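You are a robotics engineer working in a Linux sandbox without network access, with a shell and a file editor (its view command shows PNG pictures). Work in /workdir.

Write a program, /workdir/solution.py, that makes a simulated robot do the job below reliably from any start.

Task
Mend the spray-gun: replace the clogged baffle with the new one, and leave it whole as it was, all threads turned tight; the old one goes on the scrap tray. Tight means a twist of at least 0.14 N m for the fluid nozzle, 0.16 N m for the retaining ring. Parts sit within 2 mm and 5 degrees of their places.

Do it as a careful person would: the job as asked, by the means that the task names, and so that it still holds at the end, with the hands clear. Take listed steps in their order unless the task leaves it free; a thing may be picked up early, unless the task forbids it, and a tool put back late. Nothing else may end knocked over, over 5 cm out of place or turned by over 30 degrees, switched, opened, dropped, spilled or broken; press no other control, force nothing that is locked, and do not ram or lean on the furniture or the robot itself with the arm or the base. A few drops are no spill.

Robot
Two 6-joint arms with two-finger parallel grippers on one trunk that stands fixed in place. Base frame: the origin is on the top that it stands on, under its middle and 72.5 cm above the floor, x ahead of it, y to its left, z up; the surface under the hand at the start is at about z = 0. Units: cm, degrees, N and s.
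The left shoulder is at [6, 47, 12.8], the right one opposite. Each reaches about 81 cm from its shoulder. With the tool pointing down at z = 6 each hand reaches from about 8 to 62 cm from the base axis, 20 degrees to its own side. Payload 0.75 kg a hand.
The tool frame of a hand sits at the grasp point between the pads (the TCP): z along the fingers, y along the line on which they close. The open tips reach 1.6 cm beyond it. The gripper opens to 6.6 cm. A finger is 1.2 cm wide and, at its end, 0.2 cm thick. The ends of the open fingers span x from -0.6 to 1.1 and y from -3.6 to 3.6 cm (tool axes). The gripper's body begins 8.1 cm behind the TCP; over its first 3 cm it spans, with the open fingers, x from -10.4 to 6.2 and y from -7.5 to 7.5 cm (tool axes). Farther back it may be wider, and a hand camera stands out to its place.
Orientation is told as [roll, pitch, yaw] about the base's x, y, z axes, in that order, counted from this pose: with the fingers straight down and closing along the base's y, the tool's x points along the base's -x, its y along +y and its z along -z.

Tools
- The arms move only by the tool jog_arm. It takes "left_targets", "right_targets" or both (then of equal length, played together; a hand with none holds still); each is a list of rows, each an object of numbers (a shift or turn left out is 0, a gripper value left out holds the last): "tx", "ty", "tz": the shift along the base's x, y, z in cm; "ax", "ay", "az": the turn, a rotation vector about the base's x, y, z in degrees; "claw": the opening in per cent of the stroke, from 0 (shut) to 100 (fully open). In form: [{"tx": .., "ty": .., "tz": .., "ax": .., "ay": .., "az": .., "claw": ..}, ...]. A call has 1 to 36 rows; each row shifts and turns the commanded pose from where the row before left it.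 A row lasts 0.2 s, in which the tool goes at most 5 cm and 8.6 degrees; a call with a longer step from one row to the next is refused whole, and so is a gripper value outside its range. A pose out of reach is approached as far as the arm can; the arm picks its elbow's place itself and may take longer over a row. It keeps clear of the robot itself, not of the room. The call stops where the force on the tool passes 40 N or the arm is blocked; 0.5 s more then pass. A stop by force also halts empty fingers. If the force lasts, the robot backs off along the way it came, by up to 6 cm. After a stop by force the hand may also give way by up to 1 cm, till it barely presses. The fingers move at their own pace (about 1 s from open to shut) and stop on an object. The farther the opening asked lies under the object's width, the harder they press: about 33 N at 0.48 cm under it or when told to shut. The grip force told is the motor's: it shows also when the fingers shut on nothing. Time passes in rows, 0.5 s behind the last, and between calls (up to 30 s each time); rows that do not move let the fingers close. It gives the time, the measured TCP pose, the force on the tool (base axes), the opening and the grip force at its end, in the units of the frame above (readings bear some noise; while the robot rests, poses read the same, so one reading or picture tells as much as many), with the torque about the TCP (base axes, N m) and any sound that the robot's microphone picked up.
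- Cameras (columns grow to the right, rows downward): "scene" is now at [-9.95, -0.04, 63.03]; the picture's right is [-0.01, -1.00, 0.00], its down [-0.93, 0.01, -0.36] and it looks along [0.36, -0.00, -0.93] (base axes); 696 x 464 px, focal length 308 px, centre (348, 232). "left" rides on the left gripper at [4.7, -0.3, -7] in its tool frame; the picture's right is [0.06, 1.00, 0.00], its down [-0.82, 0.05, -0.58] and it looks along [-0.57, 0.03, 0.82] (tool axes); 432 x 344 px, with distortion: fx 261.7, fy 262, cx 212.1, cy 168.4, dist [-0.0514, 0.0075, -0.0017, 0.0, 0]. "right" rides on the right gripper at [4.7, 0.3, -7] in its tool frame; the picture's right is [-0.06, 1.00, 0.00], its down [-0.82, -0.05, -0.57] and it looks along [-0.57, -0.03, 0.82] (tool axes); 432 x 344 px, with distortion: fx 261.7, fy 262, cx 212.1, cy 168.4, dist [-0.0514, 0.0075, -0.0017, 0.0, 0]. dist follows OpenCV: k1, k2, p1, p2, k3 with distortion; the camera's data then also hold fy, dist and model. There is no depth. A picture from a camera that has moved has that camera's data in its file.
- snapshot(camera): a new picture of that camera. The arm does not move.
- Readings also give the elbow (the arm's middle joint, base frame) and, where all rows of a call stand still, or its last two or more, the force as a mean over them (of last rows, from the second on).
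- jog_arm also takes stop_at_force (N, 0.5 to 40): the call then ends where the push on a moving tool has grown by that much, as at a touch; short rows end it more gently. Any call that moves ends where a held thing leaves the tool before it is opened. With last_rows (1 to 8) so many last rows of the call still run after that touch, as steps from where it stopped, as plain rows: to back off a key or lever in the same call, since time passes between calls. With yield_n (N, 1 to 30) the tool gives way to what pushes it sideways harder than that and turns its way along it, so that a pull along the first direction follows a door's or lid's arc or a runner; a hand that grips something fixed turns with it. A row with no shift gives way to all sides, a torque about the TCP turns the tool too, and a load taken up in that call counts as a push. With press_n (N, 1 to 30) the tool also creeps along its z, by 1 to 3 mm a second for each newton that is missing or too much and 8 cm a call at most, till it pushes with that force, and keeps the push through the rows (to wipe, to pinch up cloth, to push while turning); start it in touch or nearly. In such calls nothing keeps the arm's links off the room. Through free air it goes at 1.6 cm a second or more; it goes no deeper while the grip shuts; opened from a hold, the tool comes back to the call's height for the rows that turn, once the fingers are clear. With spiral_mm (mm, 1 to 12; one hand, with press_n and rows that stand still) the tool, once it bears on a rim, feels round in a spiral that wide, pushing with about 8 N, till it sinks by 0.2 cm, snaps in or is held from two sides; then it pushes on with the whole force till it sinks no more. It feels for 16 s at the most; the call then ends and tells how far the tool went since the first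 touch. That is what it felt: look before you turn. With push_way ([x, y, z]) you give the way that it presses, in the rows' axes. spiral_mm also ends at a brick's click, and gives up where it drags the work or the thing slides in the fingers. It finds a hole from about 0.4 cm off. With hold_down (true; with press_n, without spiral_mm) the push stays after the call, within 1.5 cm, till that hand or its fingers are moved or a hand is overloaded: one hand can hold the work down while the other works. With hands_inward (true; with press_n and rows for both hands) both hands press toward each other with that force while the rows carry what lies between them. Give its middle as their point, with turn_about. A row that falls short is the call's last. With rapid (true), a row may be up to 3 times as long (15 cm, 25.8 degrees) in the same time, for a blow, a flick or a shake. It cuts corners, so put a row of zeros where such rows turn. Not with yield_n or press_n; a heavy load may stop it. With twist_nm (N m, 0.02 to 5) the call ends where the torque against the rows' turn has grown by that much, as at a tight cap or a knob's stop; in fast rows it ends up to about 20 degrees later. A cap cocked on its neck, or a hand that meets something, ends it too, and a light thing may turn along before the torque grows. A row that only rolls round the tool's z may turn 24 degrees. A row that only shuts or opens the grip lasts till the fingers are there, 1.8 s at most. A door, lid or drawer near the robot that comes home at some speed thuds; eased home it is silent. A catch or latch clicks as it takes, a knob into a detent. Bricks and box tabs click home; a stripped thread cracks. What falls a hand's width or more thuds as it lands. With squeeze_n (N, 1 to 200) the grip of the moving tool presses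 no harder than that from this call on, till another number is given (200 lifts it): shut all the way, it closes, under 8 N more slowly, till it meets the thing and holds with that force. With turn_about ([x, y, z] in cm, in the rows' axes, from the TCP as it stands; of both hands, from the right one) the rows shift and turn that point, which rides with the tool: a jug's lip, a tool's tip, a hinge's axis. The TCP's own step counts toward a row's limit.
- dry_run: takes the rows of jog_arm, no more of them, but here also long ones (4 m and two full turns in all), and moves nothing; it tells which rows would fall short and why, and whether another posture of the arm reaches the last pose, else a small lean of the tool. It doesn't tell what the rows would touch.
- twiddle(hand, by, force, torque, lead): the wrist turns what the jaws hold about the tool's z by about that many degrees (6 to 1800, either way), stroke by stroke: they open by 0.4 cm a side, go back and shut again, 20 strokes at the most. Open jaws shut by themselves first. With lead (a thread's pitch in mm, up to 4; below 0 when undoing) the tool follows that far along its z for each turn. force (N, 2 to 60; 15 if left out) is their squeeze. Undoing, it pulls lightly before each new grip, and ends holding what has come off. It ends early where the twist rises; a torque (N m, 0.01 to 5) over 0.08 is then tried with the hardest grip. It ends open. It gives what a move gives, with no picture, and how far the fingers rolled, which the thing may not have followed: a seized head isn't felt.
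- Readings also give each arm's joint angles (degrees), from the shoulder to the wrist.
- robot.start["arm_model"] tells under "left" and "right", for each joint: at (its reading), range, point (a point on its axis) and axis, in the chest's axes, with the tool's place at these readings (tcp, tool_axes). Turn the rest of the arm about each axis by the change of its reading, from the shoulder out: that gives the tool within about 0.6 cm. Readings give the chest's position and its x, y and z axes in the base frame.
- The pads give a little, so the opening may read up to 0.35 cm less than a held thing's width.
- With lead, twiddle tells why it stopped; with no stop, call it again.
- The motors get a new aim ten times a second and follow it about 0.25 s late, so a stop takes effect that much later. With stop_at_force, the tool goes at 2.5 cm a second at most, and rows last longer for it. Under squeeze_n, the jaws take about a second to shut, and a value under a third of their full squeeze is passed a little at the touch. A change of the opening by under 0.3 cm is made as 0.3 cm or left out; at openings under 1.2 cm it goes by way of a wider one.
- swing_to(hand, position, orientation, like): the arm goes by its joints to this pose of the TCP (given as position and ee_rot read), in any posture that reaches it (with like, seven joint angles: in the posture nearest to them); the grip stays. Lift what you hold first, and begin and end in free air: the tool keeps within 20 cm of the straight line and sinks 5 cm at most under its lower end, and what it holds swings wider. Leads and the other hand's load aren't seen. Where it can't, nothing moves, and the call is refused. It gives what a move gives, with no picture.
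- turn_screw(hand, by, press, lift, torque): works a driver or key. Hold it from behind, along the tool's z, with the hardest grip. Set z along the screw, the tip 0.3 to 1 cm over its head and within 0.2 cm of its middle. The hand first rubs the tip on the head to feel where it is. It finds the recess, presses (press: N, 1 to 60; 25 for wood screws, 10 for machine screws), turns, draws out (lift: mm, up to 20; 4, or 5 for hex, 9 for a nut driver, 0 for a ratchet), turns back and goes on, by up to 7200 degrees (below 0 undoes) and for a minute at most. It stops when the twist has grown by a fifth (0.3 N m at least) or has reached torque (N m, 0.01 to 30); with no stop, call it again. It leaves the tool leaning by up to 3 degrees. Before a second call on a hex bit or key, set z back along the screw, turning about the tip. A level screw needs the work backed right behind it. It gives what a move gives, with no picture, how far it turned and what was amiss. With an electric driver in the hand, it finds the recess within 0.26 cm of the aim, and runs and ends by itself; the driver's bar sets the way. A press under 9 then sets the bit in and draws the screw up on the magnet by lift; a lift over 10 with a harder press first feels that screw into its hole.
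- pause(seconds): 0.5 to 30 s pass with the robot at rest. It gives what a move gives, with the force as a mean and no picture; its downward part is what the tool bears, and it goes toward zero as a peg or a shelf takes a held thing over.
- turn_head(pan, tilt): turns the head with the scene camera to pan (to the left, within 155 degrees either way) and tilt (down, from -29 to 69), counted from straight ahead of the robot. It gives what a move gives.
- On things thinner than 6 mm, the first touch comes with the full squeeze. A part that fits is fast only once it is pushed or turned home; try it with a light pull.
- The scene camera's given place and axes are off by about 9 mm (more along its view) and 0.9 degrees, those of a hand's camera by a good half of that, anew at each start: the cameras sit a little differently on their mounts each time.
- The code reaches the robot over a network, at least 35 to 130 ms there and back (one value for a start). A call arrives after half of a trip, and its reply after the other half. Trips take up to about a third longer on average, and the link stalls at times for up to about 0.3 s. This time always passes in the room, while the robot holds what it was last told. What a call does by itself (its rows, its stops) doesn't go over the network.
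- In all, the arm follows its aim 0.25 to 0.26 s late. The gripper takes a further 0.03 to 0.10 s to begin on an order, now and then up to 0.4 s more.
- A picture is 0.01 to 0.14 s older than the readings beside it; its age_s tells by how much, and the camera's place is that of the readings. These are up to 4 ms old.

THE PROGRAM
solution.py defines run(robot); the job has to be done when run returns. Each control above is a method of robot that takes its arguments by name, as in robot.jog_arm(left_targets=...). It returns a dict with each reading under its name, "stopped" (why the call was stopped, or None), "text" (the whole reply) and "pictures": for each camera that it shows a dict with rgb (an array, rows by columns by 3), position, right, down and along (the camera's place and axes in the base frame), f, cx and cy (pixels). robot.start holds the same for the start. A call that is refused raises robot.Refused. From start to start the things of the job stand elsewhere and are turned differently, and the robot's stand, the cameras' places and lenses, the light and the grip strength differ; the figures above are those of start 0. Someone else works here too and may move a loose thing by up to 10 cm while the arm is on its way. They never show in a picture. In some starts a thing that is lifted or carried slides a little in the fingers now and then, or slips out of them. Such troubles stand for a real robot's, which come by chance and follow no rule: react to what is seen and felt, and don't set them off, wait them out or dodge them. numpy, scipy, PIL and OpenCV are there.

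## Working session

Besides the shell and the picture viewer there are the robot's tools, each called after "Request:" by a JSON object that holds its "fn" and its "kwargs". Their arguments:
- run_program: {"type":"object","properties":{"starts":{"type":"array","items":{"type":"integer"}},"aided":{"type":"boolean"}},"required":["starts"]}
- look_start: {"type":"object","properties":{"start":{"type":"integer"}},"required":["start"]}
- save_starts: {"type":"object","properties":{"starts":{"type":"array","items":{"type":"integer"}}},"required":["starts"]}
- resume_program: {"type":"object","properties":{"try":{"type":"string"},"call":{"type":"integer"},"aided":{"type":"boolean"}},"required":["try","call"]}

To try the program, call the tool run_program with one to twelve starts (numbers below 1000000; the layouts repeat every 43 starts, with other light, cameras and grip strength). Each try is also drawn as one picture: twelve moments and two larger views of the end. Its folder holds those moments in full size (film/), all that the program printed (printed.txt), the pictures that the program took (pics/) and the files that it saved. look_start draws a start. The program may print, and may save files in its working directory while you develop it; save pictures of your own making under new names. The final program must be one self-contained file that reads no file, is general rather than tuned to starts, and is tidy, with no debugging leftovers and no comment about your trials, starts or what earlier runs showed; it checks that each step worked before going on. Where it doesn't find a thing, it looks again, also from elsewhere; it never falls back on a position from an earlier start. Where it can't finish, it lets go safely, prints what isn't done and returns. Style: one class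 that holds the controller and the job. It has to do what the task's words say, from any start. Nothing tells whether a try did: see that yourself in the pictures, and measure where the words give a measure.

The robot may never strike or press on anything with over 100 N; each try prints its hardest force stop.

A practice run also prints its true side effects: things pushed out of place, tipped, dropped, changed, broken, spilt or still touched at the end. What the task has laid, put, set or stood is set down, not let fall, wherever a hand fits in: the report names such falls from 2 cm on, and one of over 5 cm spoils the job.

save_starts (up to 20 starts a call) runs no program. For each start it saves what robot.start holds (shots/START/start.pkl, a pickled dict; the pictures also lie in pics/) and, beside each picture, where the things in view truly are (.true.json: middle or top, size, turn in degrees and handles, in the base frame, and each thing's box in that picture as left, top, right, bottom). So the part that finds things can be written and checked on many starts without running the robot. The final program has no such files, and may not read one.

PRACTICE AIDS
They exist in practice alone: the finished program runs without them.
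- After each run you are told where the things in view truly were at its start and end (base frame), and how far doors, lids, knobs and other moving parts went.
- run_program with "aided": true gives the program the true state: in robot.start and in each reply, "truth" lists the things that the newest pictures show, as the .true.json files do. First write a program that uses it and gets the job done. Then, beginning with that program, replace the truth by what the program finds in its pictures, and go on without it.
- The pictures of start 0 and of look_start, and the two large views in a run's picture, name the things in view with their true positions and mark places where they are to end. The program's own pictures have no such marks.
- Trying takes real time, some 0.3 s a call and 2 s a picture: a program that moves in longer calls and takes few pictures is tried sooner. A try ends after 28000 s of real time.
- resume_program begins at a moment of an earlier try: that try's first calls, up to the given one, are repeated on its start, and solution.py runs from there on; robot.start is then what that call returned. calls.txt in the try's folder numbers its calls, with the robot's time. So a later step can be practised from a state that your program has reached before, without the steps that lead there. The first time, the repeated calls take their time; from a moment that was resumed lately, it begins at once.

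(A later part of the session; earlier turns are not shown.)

View /workdir/tmp/a.png

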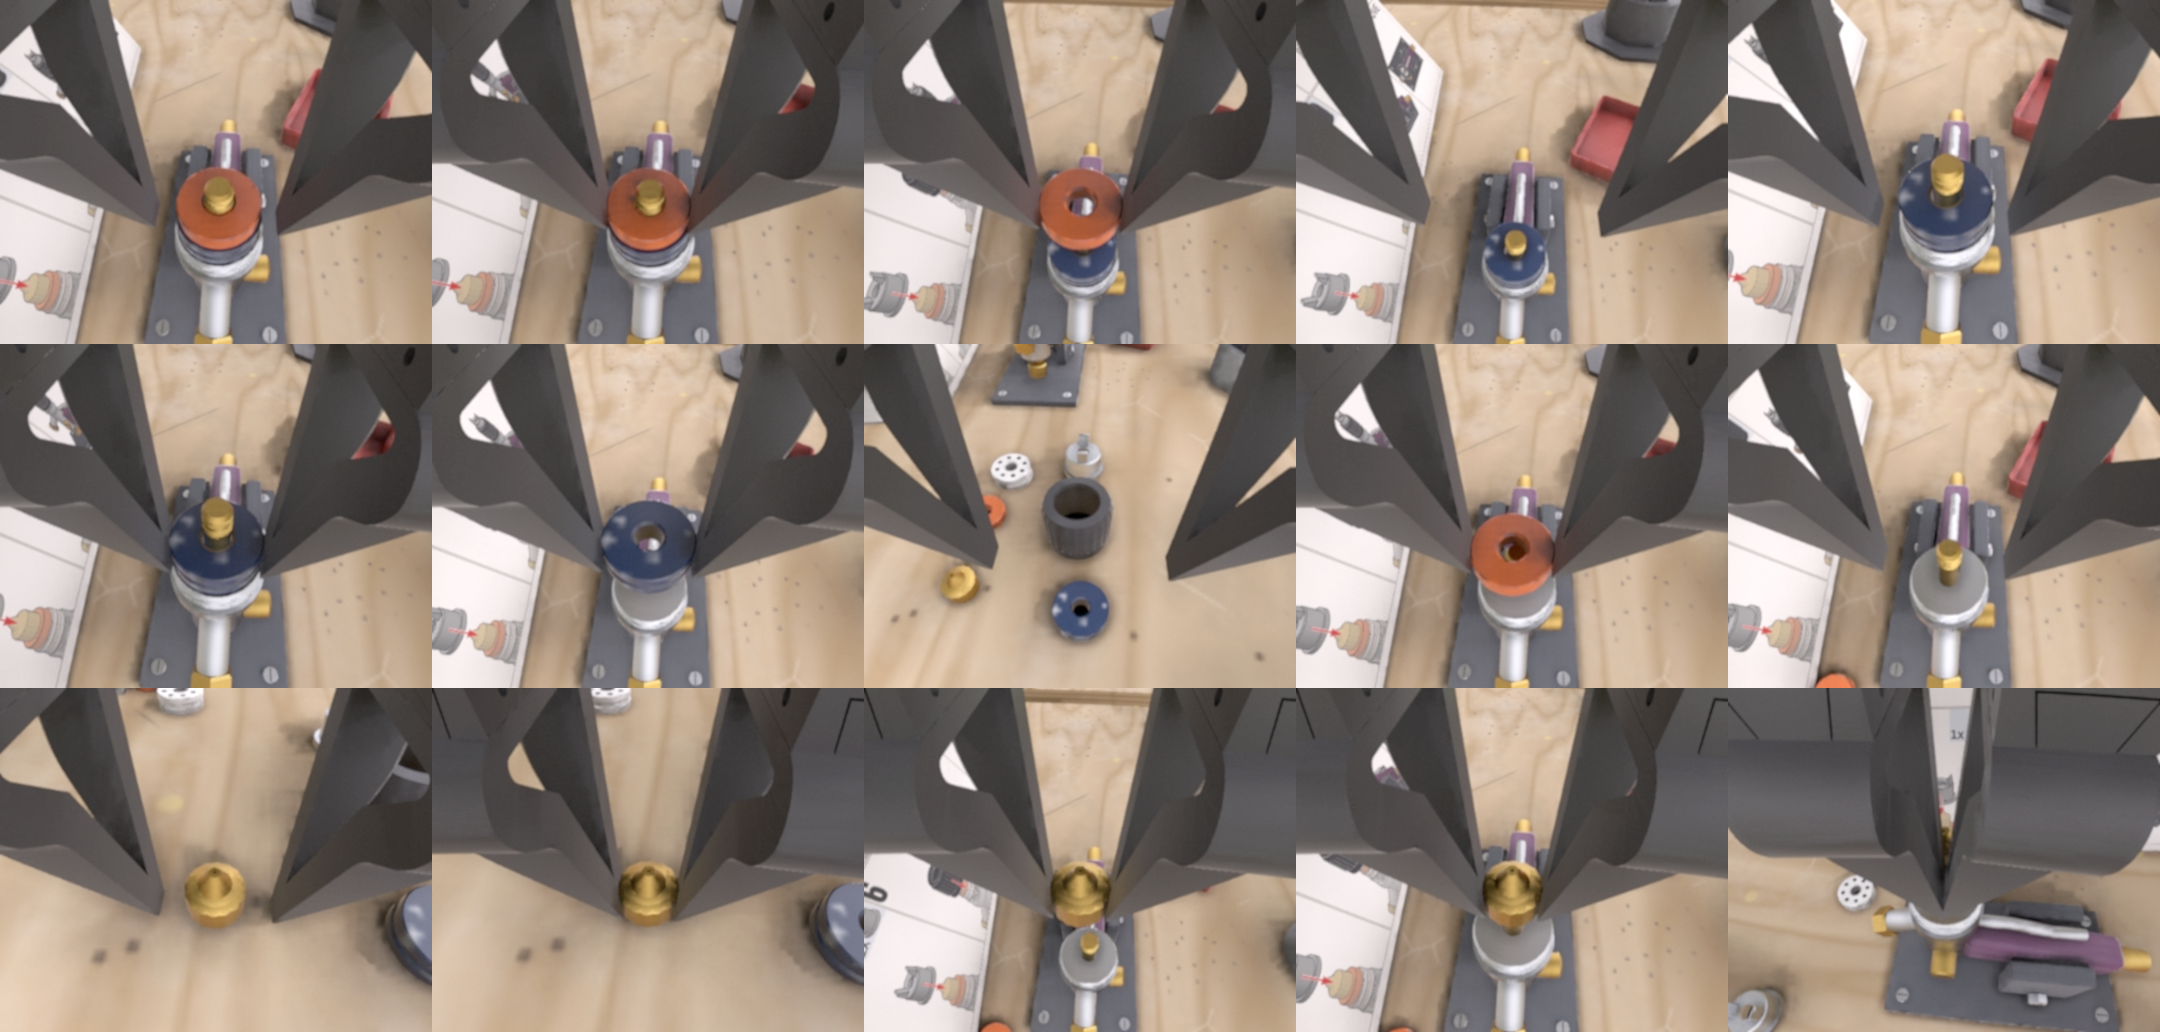

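```bash
cd /workdir && ls && wc -l *.py && cat core.py
```

```text
an1.py
an2.py
an3.py
an4.py
an5.py
an6.py
base.py
core.py
core_old.py
dev.py
dtools.py
e1.py
e2.py
e3.py
e4.py
fitf.py
fitg.py
fitg2.py
m0.py
pics
runs
shots
solution.py
start0
tmp
tools.py
vis.py
   24 an1.py
    4 an2.py
    7 an3.py
   21 an4.py
   15 an5.py
   11 an6.py
   67 base.py
  388 core.py
  356 core_old.py
   29 dev.py
   19 dtools.py
   52 e1.py
   29 e2.py
   26 e3.py
   92 e4.py
   35 fitf.py
   62 fitg.py
   55 fitg2.py
    8 m0.py
  517 solution.py
   15 tools.py
   72 vis.py
 1904 total
from types import SimpleNamespace as Record

import cv2
import numpy as np
from numpy.linalg import inv, norm, solve
from scipy.spatial.transform import Rotation

DOWN = np.diag([-1.0, 1.0, -1.0])
JOINTS = [0, 1, 3, 4, 5, 6]
STROKE = 6.6
TIP = 1.6
PLAY = np.array([0.12, 1.0, 0.2, 0.15, 0.25, 0.15])
SCATTER = np.array([0.06, 0.15, 0.1, 0.1, 0.1, 0.15])
SLACK = np.array([0.15, 0.15, 0.2, 0.5, 0.5, 0.5])
JITTER = np.array([0.02, 0.02, 0.02, 0.08, 0.08, 0.08])

ANY = (0, 0, 0)
LIGHT = (-0.33, -0.33, -0.33)
DARK = (0.33, 0.33, 0.33)
GREY = (0.9, 0.1, -0.6)
BRASS = (-0.7, -0.3, 0.6)
RED = (-0.5, 0.6, 0.2)


class SprayGunJob:
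    @staticmethod
    def rigid(x=(0, 0, 0), turn=(0, 0, 0)):
        T = np.eye(4)
        T[:3, :3] = cv2.Rodrigues(np.radians(np.array(turn, float)))[0]
        T[:3, 3] = x
        return T

    def step(self, x):
        return self.rigid(x[:3], x[3:])

    @staticmethod
    def unstep(T):
        return np.r_[T[:3, 3], Rotation.from_matrix(T[:3, :3]).as_rotvec(degrees=True)]

    @staticmethod
    def frame(R, x):
        U, _, V = np.linalg.svd(R)
        T = np.eye(4)
        T[:3, :3], T[:3, 3] = U @ V, x
        return T

    @staticmethod
    def apply(T, X):
        return X @ T[:3, :3].T + T[:3, 3]

    def gap_between(self, A, B):
        """Shift and turn, in fixed axes, that lead from pose A to pose B."""
        turn = Rotation.from_matrix(B[:3, :3] @ A[:3, :3].T).as_rotvec(degrees=True)
        return np.r_[B[:3, 3] - A[:3, 3], turn]

    def moved(self, T, x):
        out = self.rigid(turn=x[3:]) @ T
        out[:3, 3] = T[:3, 3] + x[:3]
        return out

    def upright(self, x, yaw, lean=0):
        return self.rigid(x, (0, 0, yaw)) @ self.rigid(turn=(0, -lean, 0)) @ self.frame(DOWN, (0, 0, 0))

    # shapes
    @staticmethod
    def lathe(*circles, at=(0, 0), n=40):
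        a = np.arange(n) * 2 * np.pi / n
        return np.vstack([np.c_[at[0] + r * np.cos(a), at[1] + r * np.sin(a), np.full(n, z)] for r, z in circles])

    @staticmethod
    def box(xs, ys, zs):
        return np.array([(x, y, z) for x in xs for y in ys for z in zs], float)

    def placed(self, T, solids):
        return [(self.apply(T, X), edge) for X, edge in solids]

    @staticmethod
    def fingers(gap, whole=True):
        tip = [(-0.05, 0, TIP), (0.93, 0, TIP), (0.93, 0.19, TIP), (1.55, 1.49, -1.4), (-1.47, 0.4, -2.4)]
        root = [(-2.9, 0.8, -6.4), (2.3, 4, -2.5), (2.3, 0.8, -5), (-2.6, 4, -5)]
        X = np.array(tip + root * whole) + (0, gap / 2, 0)
        return [X, X * (1, -1, 1)]

    # arms
    def __init__(self, robot):
        self.robot, self.now = robot, robot.start
        self.random = np.random.default_rng(0)
        self.world = np.eye(4)
        self.left, self.right = self.new_arm("left"), self.new_arm("right")

    def new_arm(self, name):
        model, chest = self.now["arm_model"][name], np.array(self.now["chest position"])
        axes = np.array(model["axis"])[JOINTS]
        arm = Record(name=name, at=np.array(model["at"])[JOINTS], points=np.array(model["point"])[JOINTS] + chest,
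                     axes=axes / norm(axes, axis=1)[:, None], limits=np.array(model["range"])[JOINTS],
                     tcp=self.frame(np.array(model["tool_axes"]).T, model["tcp"] + chest),
                     lag=np.r_[np.zeros(12), PLAY], side=np.ones(6), held=None,
                     lag_cov=np.diag(np.r_[0.5, 0.5, 0.5, 0.1, 0.1, 0.1, 0.1, 0.5, 0.3, 0.1, 0.2, 0.1, 0.15 * PLAY] ** 2),
                     seen_at=np.zeros(3), cal=np.zeros(18),
                     cov=np.diag(np.r_[1, 1, 1, 2.5, 2.5, 3.5, 1.5, 1.5, 0.2, 0.3, 0.3, 2, SLACK] ** 2))
        roll, pitch, yaw = 5 * np.round(np.array(self.now[name + "_ee_rot"]) / 5)
        arm.command = self.upright(self.now[name + "_position"], yaw, -pitch)
        arm.given_mount = inv(self.reading(arm)) @ self.camera_pose(self.now["pictures"][name])
        arm.mount = arm.given_mount
        return arm

    def reading(self, arm):
        turn = Rotation.from_euler("xyz", self.now[arm.name + "_ee_rot"], degrees=True).as_matrix()
        return self.frame(turn @ DOWN, self.now[arm.name + "_position"])

    def opening(self, arm):
        return self.now[arm.name + "_finger_gap"]

    def forward(self, arm, q):
        T, axes, points = np.eye(4), [], []
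        for axis, point, angle in zip(arm.axes, arm.points, q - arm.at):
            axes.append(T[:3, :3] @ axis)
            points.append(self.apply(T, point))
            turn = self.rigid(turn=axis * angle)
            turn[:3, 3] = point - turn[:3, :3] @ point
            T = T @ turn
        T, axes = T @ arm.tcp, np.array(axes)
        return T, np.r_[np.radians(np.cross(axes, T[:3, 3] - points)).T, axes.T]

    def inverse(self, arm, T, q):
        for _ in range(40):
            now, J = self.forward(arm, q)
            error = self.gap_between(now, T)
            if norm(error) < 1e-3:
                return q
            change = solve(J.T @ J + 1e-5 * np.eye(6), J.T @ error)
            q = q + change / max(1, np.abs(change).max() / 20)
        return None

    def joints(self, arm, T=None):
        q = np.array(self.now[arm.name + "_joint angles"])[JOINTS]
        return self.inverse(arm, self.reading(arm) if T is None else T, q)

    def tool(self, arm, q=None, cal=None):
        """True pose of the tool in the gun's frame."""
        q, cal = self.joints(arm) if q is None else q, arm.cal if cal is None else cal
        return self.moved(self.step(cal[6:12]) @ self.world @ self.forward(arm, q + cal[:6])[0], cal[12:])

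    def joints_for(self, arm, T, q):
        T = inv(self.step(arm.cal[6:12]) @ self.world) @ self.moved(T, -arm.cal[12:])
        q = self.inverse(arm, T, q + arm.cal[:6])
        return None if q is None else q - arm.cal[:6]

    def call(self, name, **arguments):
        reply = getattr(self.robot, name)(**arguments)
        if "left_position" in reply:
            self.now = reply
        return reply

    def forget_lag(self, arm):
        arm.command, arm.lag[:6] = self.reading(arm), 0
        arm.lag_cov[:6], arm.lag_cov[:, :6] = 0, 0
        arm.lag_cov[:6, :6] = np.eye(6) * 0.3 ** 2

    def send(self, arm, poses, gap=None, **options):
        rows = []
        for T in poses:
            d = self.gap_between(arm.command, T)
            n = int(max(1, np.ceil(norm(d[:3]) / 4.9), np.ceil(norm(d[3:]) / 8.5)))
            rows += [dict(zip(("tx", "ty", "tz", "ax", "ay", "az"), (d / n).tolist())) for _ in range(n)]
            arm.command = T
        if gap is not None:
            rows[0]["claw"] = float(np.clip(100 * gap / STROKE, 0, 100))
        for i in range(0, len(rows), 36):
            reply = self.call("jog_arm", **{arm.name + "_targets": rows[i:i + 36]}, **options)
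            if reply["stopped"]:
                self.forget_lag(arm)
                break
        return reply["stopped"]

    def lag_terms(self, arm, q, side):
        """How the joints' lag depends on: a shift and a turn of the command, their sag, and their friction."""
        T, J = self.forward(arm, q)
        back = inv(J)
        return np.c_[back[:, :3], back[:, 3:] @ T[:3, :3], np.eye(6), np.diag(side)]

    def drive(self, arm, path, gap=None, free=True, slack=False, **options):
        """Runs through joint angles, leading each joint by its lag, which free moves teach."""
        start = turned_at = self.joints(arm)
        idle = np.abs(np.array(path) - start).max(axis=0) < 0.03
        effort = np.where(idle, 0.5, 1) * (1, not slack, not slack, 1, 1, 1)
        before, poses = self.reading(arm), []
        for q in path:
            going = np.abs(q - turned_at) >= 0.03
            arm.side, turned_at = np.where(going, np.sign(q - turned_at), arm.side), np.where(going, q, turned_at)
            H = self.lag_terms(arm, q, arm.side * effort)
            poses.append(self.forward(arm, q + H @ arm.lag)[0])
        stopped = self.send(arm, poses, gap, **options)
        d = self.gap_between(before, self.reading(arm))
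        far = min(1, norm(d[:3]) / 30 + norm(d[3:]) / 300)
        arm.lag_cov += np.diag(np.repeat([0.03 ** 2 + 0.3 ** 2 * far, 1e-4, 1e-4 + 0.2 ** 2 * far, 0], (3, 3, 6, 6)))
        if free and not stopped:
            now = self.joints(arm)
            stuck = (effort < 1) | ((np.abs(now - start) < 0.06) & (arm.side * (q - now) < 0))
            noise = np.diag((0.14 + 2 * PLAY * stuck) ** 2)
            gain = arm.lag_cov @ H.T @ inv(H @ arm.lag_cov @ H.T + noise)
            arm.lag = arm.lag + gain @ (q - now)
            arm.lag_cov -= gain @ H @ arm.lag_cov
        return stopped

    def follow(self, arm, poses, gap=None, **options):
        path = [self.joints(arm)]
        for T in poses:
            path.append(self.joints_for(arm, T, path[-1]))
            if path[-1] is None:
                raise RuntimeError("a place is out of reach")
        return self.drive(arm, path[1:], gap, **options)

    def line(self, A, B, pace, turn=8.0):
        d = self.gap_between(A, B)
        n = int(max(1, np.ceil(norm(d[:3]) / pace), np.ceil(norm(d[3:]) / turn)))
        n += n > 2
        share = np.arange(1, n + 1) / n
        share = 0.6 * share + 0.4 * np.sin(share * np.pi / 2)
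        return [self.moved(A, d * s) for s in share]

    def go(self, arm, *goals, pace=3.0, gap=None, **options):
        path = [self.tool(arm)]
        for T in goals:
            path += self.line(path[-1], T, pace)
        return self.follow(arm, path[1:], gap, **options)

    def trim(self, arm, goal, across=0.04, height=0.08, tilt=0.5):
        """Settles at a pose with the joints that serve best; each one that is moved brings its own scatter."""
        scale = np.array([across, across, height, tilt, tilt, 1.2])
        for _ in range(12):
            q = self.joints(arm)
            miss = self.gap_between(self.tool(arm, q), goal) / scale
            if np.abs(miss).max() < 1:
                return True
            J = np.kron(np.eye(2), self.world[:3, :3]) @ self.forward(arm, q)[1] / scale[:, None]
            options = []
            for used in np.array(list(np.ndindex(*[2] * 6))[1:], bool):
                change = np.zeros(6)
                change[used] = np.linalg.lstsq(J[:, used], miss, rcond=None)[0]
                scatter = SCATTER * used * np.where(change * arm.side < 0, 1.3, 1)
                options.append((norm(miss - J @ change) ** 2 + 0.6 * norm(J * scatter) ** 2, change))
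            self.drive(arm, [q + min(options, key=lambda o: o[0])[1]])
        return False

    def grip(self, arm, gap, **options):
        self.send(arm, [arm.command], gap, **options)
        return self.opening(arm)

    # seeing
    def camera_pose(self, picture):
        return self.frame(np.array([picture[k] for k in ("right", "down", "along")]).T, picture["position"])

    def view(self, picture):
        rgb = picture["rgb"]
        return Record(rgb=rgb, image=cv2.GaussianBlur(np.sqrt(rgb.astype(np.float32) / 255), (0, 0), 0.6),
                      focal=np.array([picture["f"], picture.get("fy", picture["f"])]),
                      centre=np.array([picture["cx"], picture["cy"]]), dist=picture.get("dist", np.zeros(5)),
                      given=self.camera_pose(picture), size=np.array(rgb.shape[1::-1]), blockers=[])

    def look(self, arm):
        view = self.view(self.call("snapshot", camera=arm.name)["pictures"][arm.name])
        view.q = self.joints(arm, view.given @ inv(arm.given_mount))
        view.blockers = [self.apply(inv(arm.mount), X) for X in self.fingers(self.opening(arm))]
        return view

    @staticmethod
    def project(view, X):
        p = X[..., :2] / np.maximum(X[..., 2:], 0.3)
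        x, y = p[..., 0], p[..., 1]
        k1, k2, p1, p2, k3 = view.dist
        r = np.minimum(x * x + y * y, 2)
        gain = 1 + r * (k1 + r * (k2 + r * k3))
        bent = np.stack([x * gain + 2 * p1 * x * y + p2 * (r + 2 * x * x),
                         y * gain + 2 * p2 * x * y + p1 * (r + 2 * y * y)], -1)
        return bent * view.focal + view.centre

    def outline(self, view, solids, pose, spacing=4.0):
        """Visible points on the rims of convex solids, which are listed from back to front."""
        covered = np.zeros(view.rgb.shape[:2], np.uint8)
        found = [np.zeros((0, 9))]
        for X, edge in (solids + [(self.apply(inv(pose), X), None) for X in view.blockers])[::-1]:
            uv = np.clip(self.project(view, self.apply(pose, X)), -3000, 3000).astype(np.float32)
            rim = cv2.convexHull(uv, returnPoints=False).ravel()
            rim = np.r_[rim, rim[0]]
            if edge is not None:
                along = np.r_[0, np.cumsum(norm(np.diff(uv[rim], axis=0), axis=1) + 1e-6)]
                n = max(8, int(along[-1] / spacing))
                s = (np.arange(n) + 0.5) * along[-1] / n
                k = np.searchsorted(along, s) - 1
                A, B = X[rim[k]], X[rim[k + 1]]
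                P = A + (B - A) * ((s - along[k]) / (along[k + 1] - along[k]))[:, None]
                at = np.round(self.project(view, self.apply(pose, P))).astype(int)
                keep = np.all((at > 3) & (at < view.size - 4), axis=1)
                keep[keep] = covered[at[keep, 1], at[keep, 0]] == 0
                found.append(np.c_[P, (B - A) / norm(B - A, axis=1)[:, None], np.tile(edge, (n, 1))][keep])
            polygon = np.round(uv[rim]).astype(np.int32)
            cv2.fillConvexPoly(covered, polygon, 1)
            cv2.polylines(covered, [polygon], True, 1, 4)
        return np.vstack(found)

    def edges(self, view, marks, pose, reach):
        """For each outline point: its normal in the picture, the way to the best edge, and that edge's strength."""
        X = self.apply(pose, marks[:, :3])
        uv = self.project(view, X)
        tangent = self.project(view, X + 0.01 * marks[:, 3:6] @ pose[:3, :3].T) - uv
        tangent /= norm(tangent, axis=1)[:, None] + 1e-12
        normal = tangent[:, ::-1] * (1, -1)
        s = np.arange(-reach - 1, reach + 1.01, 0.5)
        rays = uv[:, None] + s[:, None] * normal[:, None]
        profile = sum(cv2.remap(view.image, (rays + o * tangent[:, None]).astype(np.float32), None, cv2.INTER_LINEAR,
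                                borderMode=cv2.BORDER_REPLICATE) for o in (-1, 0, 1)) / 3
        slope, colour = profile[:, 2:] - profile[:, :-2], marks[:, None, 6:].astype(np.float32)
        e = np.where(colour.any(axis=2), (slope * colour).sum(axis=2), norm(slope, axis=2) / 1.73)
        before, here, after, s = e[:, :-2], e[:, 1:-1], e[:, 2:], s[2:-2]
        merit = (here > before) * (here >= after) * np.minimum(here, 0.08 + 0.3 * here) * np.exp(-(s / reach) ** 2)
        best = np.arange(len(X)), merit.argmax(axis=1)
        a, b, c = before[best], here[best], after[best]
        strength = b * (merit[best] > 0)
        offset = s[best[1]] + np.clip(0.25 * (a - c) / np.minimum(a - 2 * b + c, -1e-9), -0.25, 0.25)
        return X, normal, offset, strength

    def align(self, view, marks, pose, x, prior, reaches):
        for reach in reaches:
            T = pose @ self.step(x)
            X, normal, offset, strength = self.edges(view, marks, T, reach)
            g = np.c_[normal, -(normal * X[:, :2]).sum(axis=1) / X[:, 2]] * (view.focal[0] / X[:, 2:]) @ pose[:3, :3]
            J = np.c_[g, np.radians(np.cross((X - T[:3, 3]) @ pose[:3, :3], g))]
            trust, change = np.clip(strength / 0.04 - 0.2, 0, 1), np.zeros(6)
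            for _ in range(4):
                w = trust / (1 + ((offset - J @ change) / max(0.5, reach / 4)) ** 2)
                information = J.T @ (w[:, None] * J)
                change = solve(information + prior, J.T @ (w * offset) - prior @ x)
            x = x + change
        hits = trust * np.exp(-(offset - J @ change) ** 2)
        return x, hits.sum() / max(len(hits), 20), information

    def fit(self, view, solids, pose, cov, tries=0):
        """Refines a pose in the camera's frame; gives the correction, the share of edges met and the information."""
        prior, root = inv(cov), np.linalg.cholesky(cov)
        results = []
        for k in range(tries + 1):
            x = root @ self.random.normal(size=6) * (k > 0)
            for spacing, reaches in ((7, (12, 9, 6) if k else (4, 3)), (4, (4, 3))):
                marks = self.outline(view, solids, pose @ self.step(x), spacing)
                if len(marks) < 8:
                    break
                x, score, _ = self.align(view, marks, pose, x, prior, reaches)
            else:
                results.append((score - 0.003 * x @ prior @ x, x))
        x = max(results, key=lambda r: r[0])[1] if results else np.zeros(6)
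        marks = self.outline(view, solids, pose @ self.step(x), 3)
        if len(marks) < 8:
            return x, 0, np.zeros((6, 6))
        return self.align(view, marks, pose, x, prior, (3, 2, 2))

    def calibrate_mount(self, arm):
        view = self.look(arm)
        view.blockers = []
        tips = self.fingers(self.opening(arm), False)
        ends = [(np.vstack([X[3:] + (0, 0, 0.5), X[3:] - (0, 0, 1)]), None) for X in tips]
        cov = np.diag(np.array([0.5, 0.5, 0.5, 0.5, 0.5, 0.5]) ** 2)
        x, score, _ = self.fit(view, [(X, DARK) for X in tips] + ends, inv(arm.mount), cov, 20)
        if score > 0.6:
            arm.mount = inv(self.step(x)) @ arm.mount
        return score, x

    def sight(self, arm, view, solids, place, freedom=np.zeros(6), tries=0, least=0.35):
        """Finds an upright thing near its place and improves the arm's calibration by it."""
        def pose_at(cal):
            return inv(self.tool(arm, view.q, cal) @ arm.mount) @ place

        here = self.tool(arm, view.q)[:3, 3]
        keep = np.r_[np.ones(12), np.full(6, np.exp(-(norm(here - arm.seen_at) / 25) ** 1.5))]
        arm.cal, arm.seen_at = arm.cal * keep, here
        arm.cov = arm.cov * np.outer(keep, keep) + np.diag((1 - keep ** 2) * np.r_[np.zeros(12), SLACK ** 2])
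        pose = pose_at(arm.cal)
        H = np.array([self.unstep(inv(pose) @ pose_at(arm.cal + 0.01 * e)) / 0.01 for e in np.eye(18)]).T
        jitter = H[:, 12:] @ np.diag(JITTER ** 2) @ H[:, 12:].T
        cov = H @ arm.cov @ H.T + jitter + np.diag(np.square(freedom))
        x, score, information = self.fit(view, solids, pose, cov, tries)
        view.fitted = pose @ self.step(x)
        if score < least:
            return None, score
        gain = arm.cov @ H.T @ inv(cov)
        arm.cal = arm.cal + gain @ x
        arm.cov = arm.cov - gain @ (cov - inv(inv(cov) + information / 2)) @ gain.T
        return self.tool(arm, view.q) @ arm.mount @ view.fitted, score
```

```bash
cd /workdir && cat dev.py m0.py e4.py dtools.py tools.py
```

```text
import pickle
np.set_printoptions(precision=2, suppress=True, linewidth=220)
LOG = open('log.txt', 'w')
def say(*a): print(*a, file=LOG, flush=True)
class Dev(SprayGunJob):
    log = None
    def call(self, name, **k):
        if self.log is None: self.log = []; self.views = []
        o = super().call(name, **k)
        self.log.append((name, k, {a: b for a, b in o.items() if a != 'pictures'}))
        if o.get('truth'): self.tr = {t['name']: t for t in o['truth']}
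        extra = {a: b for a, b in o.items() if not a.startswith(('left', 'right', 'chest', 'head', 'text', 'truth', 'pictures', 'time', 'stops so')) and b}
        if extra: say('   !', len(self.log), name, extra)
        return o
    def look(self, arm):
        v = super().look(arm); self.views.append(v)
        v.arm = arm.name; v.n = len(self.log); v.gap = self.opening(arm); v.tool = self.tool(arm, v.q); v.mount = arm.mount; v.truth = getattr(self, 'tr', None)
        return v
    def show(self, arm, tag=''):
        o = self.now; h = arm.name; T = self.tool(arm); R = T[:3, :3]
        say(len(self.log), tag, 't', o['time_s'], 'p', T[:3, 3], 'zax', np.degrees(R[:2, 2]), 'yaw %.1f' % np.degrees(np.arctan2(-R[1, 0], -R[0, 0])), 'F', o[h + '_ft_force'], 'Tz', o[h + '_torque'][2], 'gap', o[h + '_finger_gap'], o[h + '_grasp_force'])
    def truth(self, *names):
        for n in names:
            t = self.tr.get(n)
            if t: say('      ', n, t['centre'], 'yaw', t['yaw'], 'tilt', t['tilt'], t['foot_top_z'])
    def save(self):
        pickle.dump((self.log, [{k: v for k, v in vars(w).items() if k != 'image'} for w in self.views],
                     {k: v for k, v in vars(self).items() if k in ('world', 'left', 'right')}), open('dev.pkl', 'wb'))
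def gun0(J):
    L, B = J.lathe, J.box
    S = [(B((-5, 5), (-13.5, 4.4), (0, .8)), GREY)]
    S += [(L((.49, .95), at=(x, y), n=12), LIGHT) for x in (-3.8, 3.8) for y in (3.15, -12.3)]
    S += [(X, None) for X in (B((-3.2, 3.2), (-11.5, -5), (.7, 6)), B((-1.5, 1.5), (-16, 0), (3, 8)), B((-1, 1), (0, 6), (5, 9)), B((-3.5, 0), (-1, 1), (4, 6.5)), L((1.7, 3), (2, 11)))]
    S += [(L((2.3, 10.8), (2.41, 11.6), (2.41, 14.2), (2.25, 14.65)), None), (L((1.53, 14.6), (1.53, 15.9)), None), (L((1.53, 15.9)), LIGHT), (L((.48, 15.9)), DARK)]
    S += [(B((-.4, .4), (s * .8, s * 1.4), (15.9, 16.8)), None) for s in (-1, 1)]
    return S
def run(robot):
    J = Dev(robot); A = J.left; U = J.upright
    tr = {t['name']: t for t in robot.start['truth']}
    g = tr['air cap']['centre']
    J.world = J.rigid((-g[0] + .5, -g[1] - .4, 0))
    def survey(z):
        J.go(A, U((0, 0, z + 5), -90)); J.look(A)
        J.go(A, U((-7, 1, z + 4), -10, 20), U((-7, 1, z - 2), -10, 35)); J.look(A)
        J.go(A, U((-5, 5, z + 4), -45), U((0, 7, z + 4), -90), U((0, 6.5, z), -90, 20)); J.look(A)
        J.go(A, U((0, 5, z + 5), -90), U((0, 0, z + 5), -90))
    def reach(T, gap, above=2.5):
        J.go(A, J.moved(T, np.array([0, 0, above, 0, 0, 0])), gap=gap); J.go(A, T, pace=1); J.trim(A, T, .08, .12, .8)
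    def lower(T, over=.5, step=.2):
        z0 = J.tool(A)[2, 3]; F0 = J.now['left_ft_force'][2]
        for z in np.arange(z0 - step, T[2, 3] - over - 1, -step):
            X = T.copy(); X[2, 3] = z
            J.follow(A, [X], free=False); J.show(A, '  lower %.2f' % z)
            if J.tool(A)[2, 3] - z > over: break
    def stroke(z, y0, y1, rise):
        n = int(abs(y1 - y0) / 7.5)
        J.follow(A, [U((0, 0, z + rise * i / n), y0 + (y1 - y0) * i / n) for i in range(1, n + 1)], free=False, slack=True)
    def unscrew(name, z, d, pitch, first):
        for k in range(12):
            T = U((0, 0, z), -100)
            if k: J.go(A, U((0, 0, z), -10), T); J.trim(A, T, .12, .15, 1)
            else: reach(T, d + 1.2, 4)
            J.show(A, 'ready'); J.grip(A, 0); J.show(A, 'grip')
            stroke(z, -100, 80, pitch / 2); J.show(A, 'turned'); J.look(A); J.truth(name)
            z1 = J.tool(A)[2, 3]
            if k >= first:
                for dz in (.3, .6, .9):
                    J.follow(A, [U((0, 0, z1 + dz), 80)], free=False); J.show(A, '  pull')
                    if J.now['left_ft_force'][2] < -14: break
                else:
                    J.look(A); J.truth(name)
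                    J.go(A, U((0, 0, z + 4), 80), pace=.5, free=False); J.go(A, U((0, 0, 22), 80), U((0, 0, 22), -10), U((0, 0, 22), -90)); return
                J.follow(A, [U((0, 0, z1), 80)], free=False, slack=True)
            J.grip(A, d + 1.2); z += pitch / 2
    parked = {}
    def park(name, p, z):
        J.look(A); J.truth(name)
        J.go(A, U((0, 9, 22), -90), U((*p, 12), -90), U((*p, z + 2), -90)); J.look(A)
        T = U((*p, z + .6), -90); J.go(A, T, pace=.6); J.trim(A, T, .15, .2, .8)
        lower(U((*p, z), -90), .35); J.look(A); J.truth(name); parked[name] = J.tool(A)
        J.follow(A, [J.tool(A)], free=False, slack=True)
        J.grip(A, 6.6); J.look(A); J.go(A, U((*p, z + 3), -90)); J.look(A); J.go(A, U((*p, z + 8), -90)); J.look(A); J.truth(name); J.go(A, U((0, 9, 22), -90))
    def take(name, z, d):
        J.go(A, U((0, 0, 20), -90), gap=d + 1.5); J.look(A); reach(U((0, 0, z), -90), d + 1.5); J.show(A, 'ready'); J.look(A); J.grip(A, 0); J.show(A, 'take'); J.look(A); J.truth(name)
        J.go(A, U((0, 0, z + 3.5), -90), pace=.4, free=False); J.show(A, 'lift'); J.look(A); J.go(A, U((0, 0, 22), -90))
    def fetch(name, T, d):
        J.go(A, U((0, 9, 22), -90), J.moved(T, np.array([0, 0, 9, 0, 0, 0])), gap=d + 2); J.look(A); J.truth(name)
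        t = J.tr[name]['centre']; say('  truth rel', t[0] - g[0], t[1] - g[1], 'T', T[:3, 3])
        if norm(np.array([t[0] - g[0], t[1] - g[1]]) - T[:2, 3]) > 1.2 or name == 'new baffle': T[:2, 3] = t[0] - g[0], t[1] - g[1]
        reach(T, d + 2); J.look(A); J.grip(A, 0); J.show(A, 'fetch'); J.look(A)
        J.go(A, J.moved(T, np.array([0, 0, 9, 0, 0, 0])), U((0, 9, 22), -90), U((0, 0, 22), -90)); J.look(A); J.truth(name)
    try:
        J.go(J.right, U((5, -45, 30), 0))
        J.go(A, U((3, 16, 32), -90), U((-3, 19, 16), -90))
        say(J.calibrate_mount(A), J.calibrate_mount(A))
        J.go(A, U((0, 10, 23), -90))
        for p, y in (((0, 4, 22), -90), ((0, 3, 20), -90), ((-4, 0, 23), 0), ((0, -5, 21), 80), ((0, 2, 20), -90), ((0, 0, 19), -90)):
            if y != J.__dict__.get('y', -90): J.go(A, U((0, 0, 23), -5))
            J.y = y
            J.go(A, U(p, y)); P, sc = J.sight(A, J.look(A), gun0(J), np.eye(4), tries=30); say(sc, A.cal)
        say('lag', A.lag)
        unscrew('retaining ring', 13.3, 4.8, .2, 5); park('retaining ring', (-7, 21), 2.5)
        take('air cap', 16.3, 3.1); park('air cap', (-7, 14), 2.5)
        unscrew('fluid nozzle', 15.75, 2.2, .12, 2); park('fluid nozzle', (0, 26), 1.95)
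        survey(15)
        take('seal ring', 14.85, 3.1); park('seal ring', (0, 20), 1.85)
        survey(15)
        take('clogged baffle', 13.7, 3.4); park('clogged baffle', (-8, 27), 1.9)
        survey(15)
        J.go(A, U((-9, 1, 19), 0, 20), U((-12, 1, 9), -10, 35)); J.look(A); J.go(A, U((-12, 1, 20), -10, 20), U((0, 5, 22), -90))
        say('STRIPPED', len(J.log), {k: v[:3, 3] for k, v in parked.items()})
        t = tr['new baffle']['centre']
        fetch('new baffle', U((t[0] - g[0], t[1] - g[1], 1.9), -90), 3.4)
        for name, z, d in (('new baffle', 13.7, 3.4), ('seal ring', 14.85, 3.1), ('fluid nozzle', 15.75, 2.2)):
            if name != 'new baffle': fetch(name, parked[name], d)
            T = U((0, 0, 14.7 + 1.9 + .5), -90); J.go(A, T, pace=1); J.trim(A, T); J.look(A); J.truth(name); J.show(A, 'hover')
            lower(U((0, 0, z), -90), .45, .25); J.look(A); J.truth(name)
            if name == 'fluid nozzle': break
            J.grip(A, d + 1.5); J.look(A); J.truth(name); J.go(A, U((0, 0, 21), -90)); J.look(A)
        z = J.tool(A)[2, 3]
        for k in range(7):
            if k: J.go(A, U((0, 0, z), -10), U((0, 0, z), 80)); J.trim(A, U((0, 0, z), 80), .12, .15, 1); J.grip(A, 0)
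            else: J.follow(A, [U((0, 0, z), -90 + 8.5 * i) for i in range(1, 21)], free=False); J.show(A, 'back'); J.look(A); J.truth('fluid nozzle')
            for y in (80, 35, -10, -55):
                J.follow(A, [U((0, 0, z - .2), y - 7.5 * i) for i in range(1, 7)], free=False); J.show(A, 'screw')
            J.look(A); J.truth('fluid nozzle'); z = max(15.75, z - .06)
            J.grip(A, 3.4)
    finally: J.save()
import pickle,sys,numpy as np,cv2
from types import SimpleNamespace as Record
from tools import load,truth,sheet,zoom,Image
from numpy.linalg import inv,norm
np.set_printoptions(precision=2,suppress=True,linewidth=220)
def job(s,mod='core'):
    m=__import__(mod); return m.SprayGunJob(Record(start=load(s)))
def devlog(run):
    log,views,st=pickle.load(open(f'/workdir/runs/{run}/dev.pkl','rb'))
    V=[Record(**v) for v in views]
    for v in V: v.image=cv2.GaussianBlur(np.sqrt(v.rgb.astype(np.float32)/255),(0,0),.6)
    return log,V,st
def draw(J,v,solids=None,pose=None,box=None,z=2,flip=True,gam=.7,uv=None):
    im=cv2.resize((255*(v.rgb/255.)**gam).astype(np.uint8),None,fx=z,fy=z,interpolation=cv2.INTER_CUBIC)
    if solids is not None: uv=J.project(v,J.apply(pose,J.outline(v,solids,pose,3)[:,:3]))
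    for q in (uv if uv is not None else []): cv2.circle(im,tuple(int(a) for a in np.clip(((q+.5)*z-.5)*16,-1e6,1e6)),14,(0,255,0),-1,cv2.LINE_AA,4)
    if flip: im=im[::-1,::-1]
    if box: im=im[box[1]*z:box[3]*z,box[0]*z:box[2]*z]
    return np.ascontiguousarray(im)
import pickle,json,numpy as np,cv2
from PIL import Image
def load(s): return pickle.load(open(f'/workdir/shots/{s}/start.pkl','rb'))
def truth(s): return {t['name']:t for t in json.load(open(f'/workdir/shots/{s}/pics/000_scene.true.json'))['things']}
def sheet(ims,cols,path):
    h=max(i.shape[0] for i in ims);w=max(i.shape[1] for i in ims)
    rows=(len(ims)+cols-1)//cols
    o=np.zeros((rows*h,cols*w,3),np.uint8)
    for k,i in enumerate(ims): o[k//cols*h:k//cols*h+i.shape[0],k%cols*w:k%cols*w+i.shape[1]]=i
    Image.fromarray(o).save(path)
def zoom(im,box,z): 
    return cv2.resize(im[box[1]:box[3],box[0]:box[2]],None,fx=z,fy=z,interpolation=cv2.INTER_CUBIC)
def log(run): return pickle.load(open(f'/workdir/runs/{run}/log.pkl','rb'))
def pics(run,cam=None):
    return [p for n,k,o in log(run) if n=='snapshot' for c,p in o['pictures'].items() if cam in(None,c)]
```

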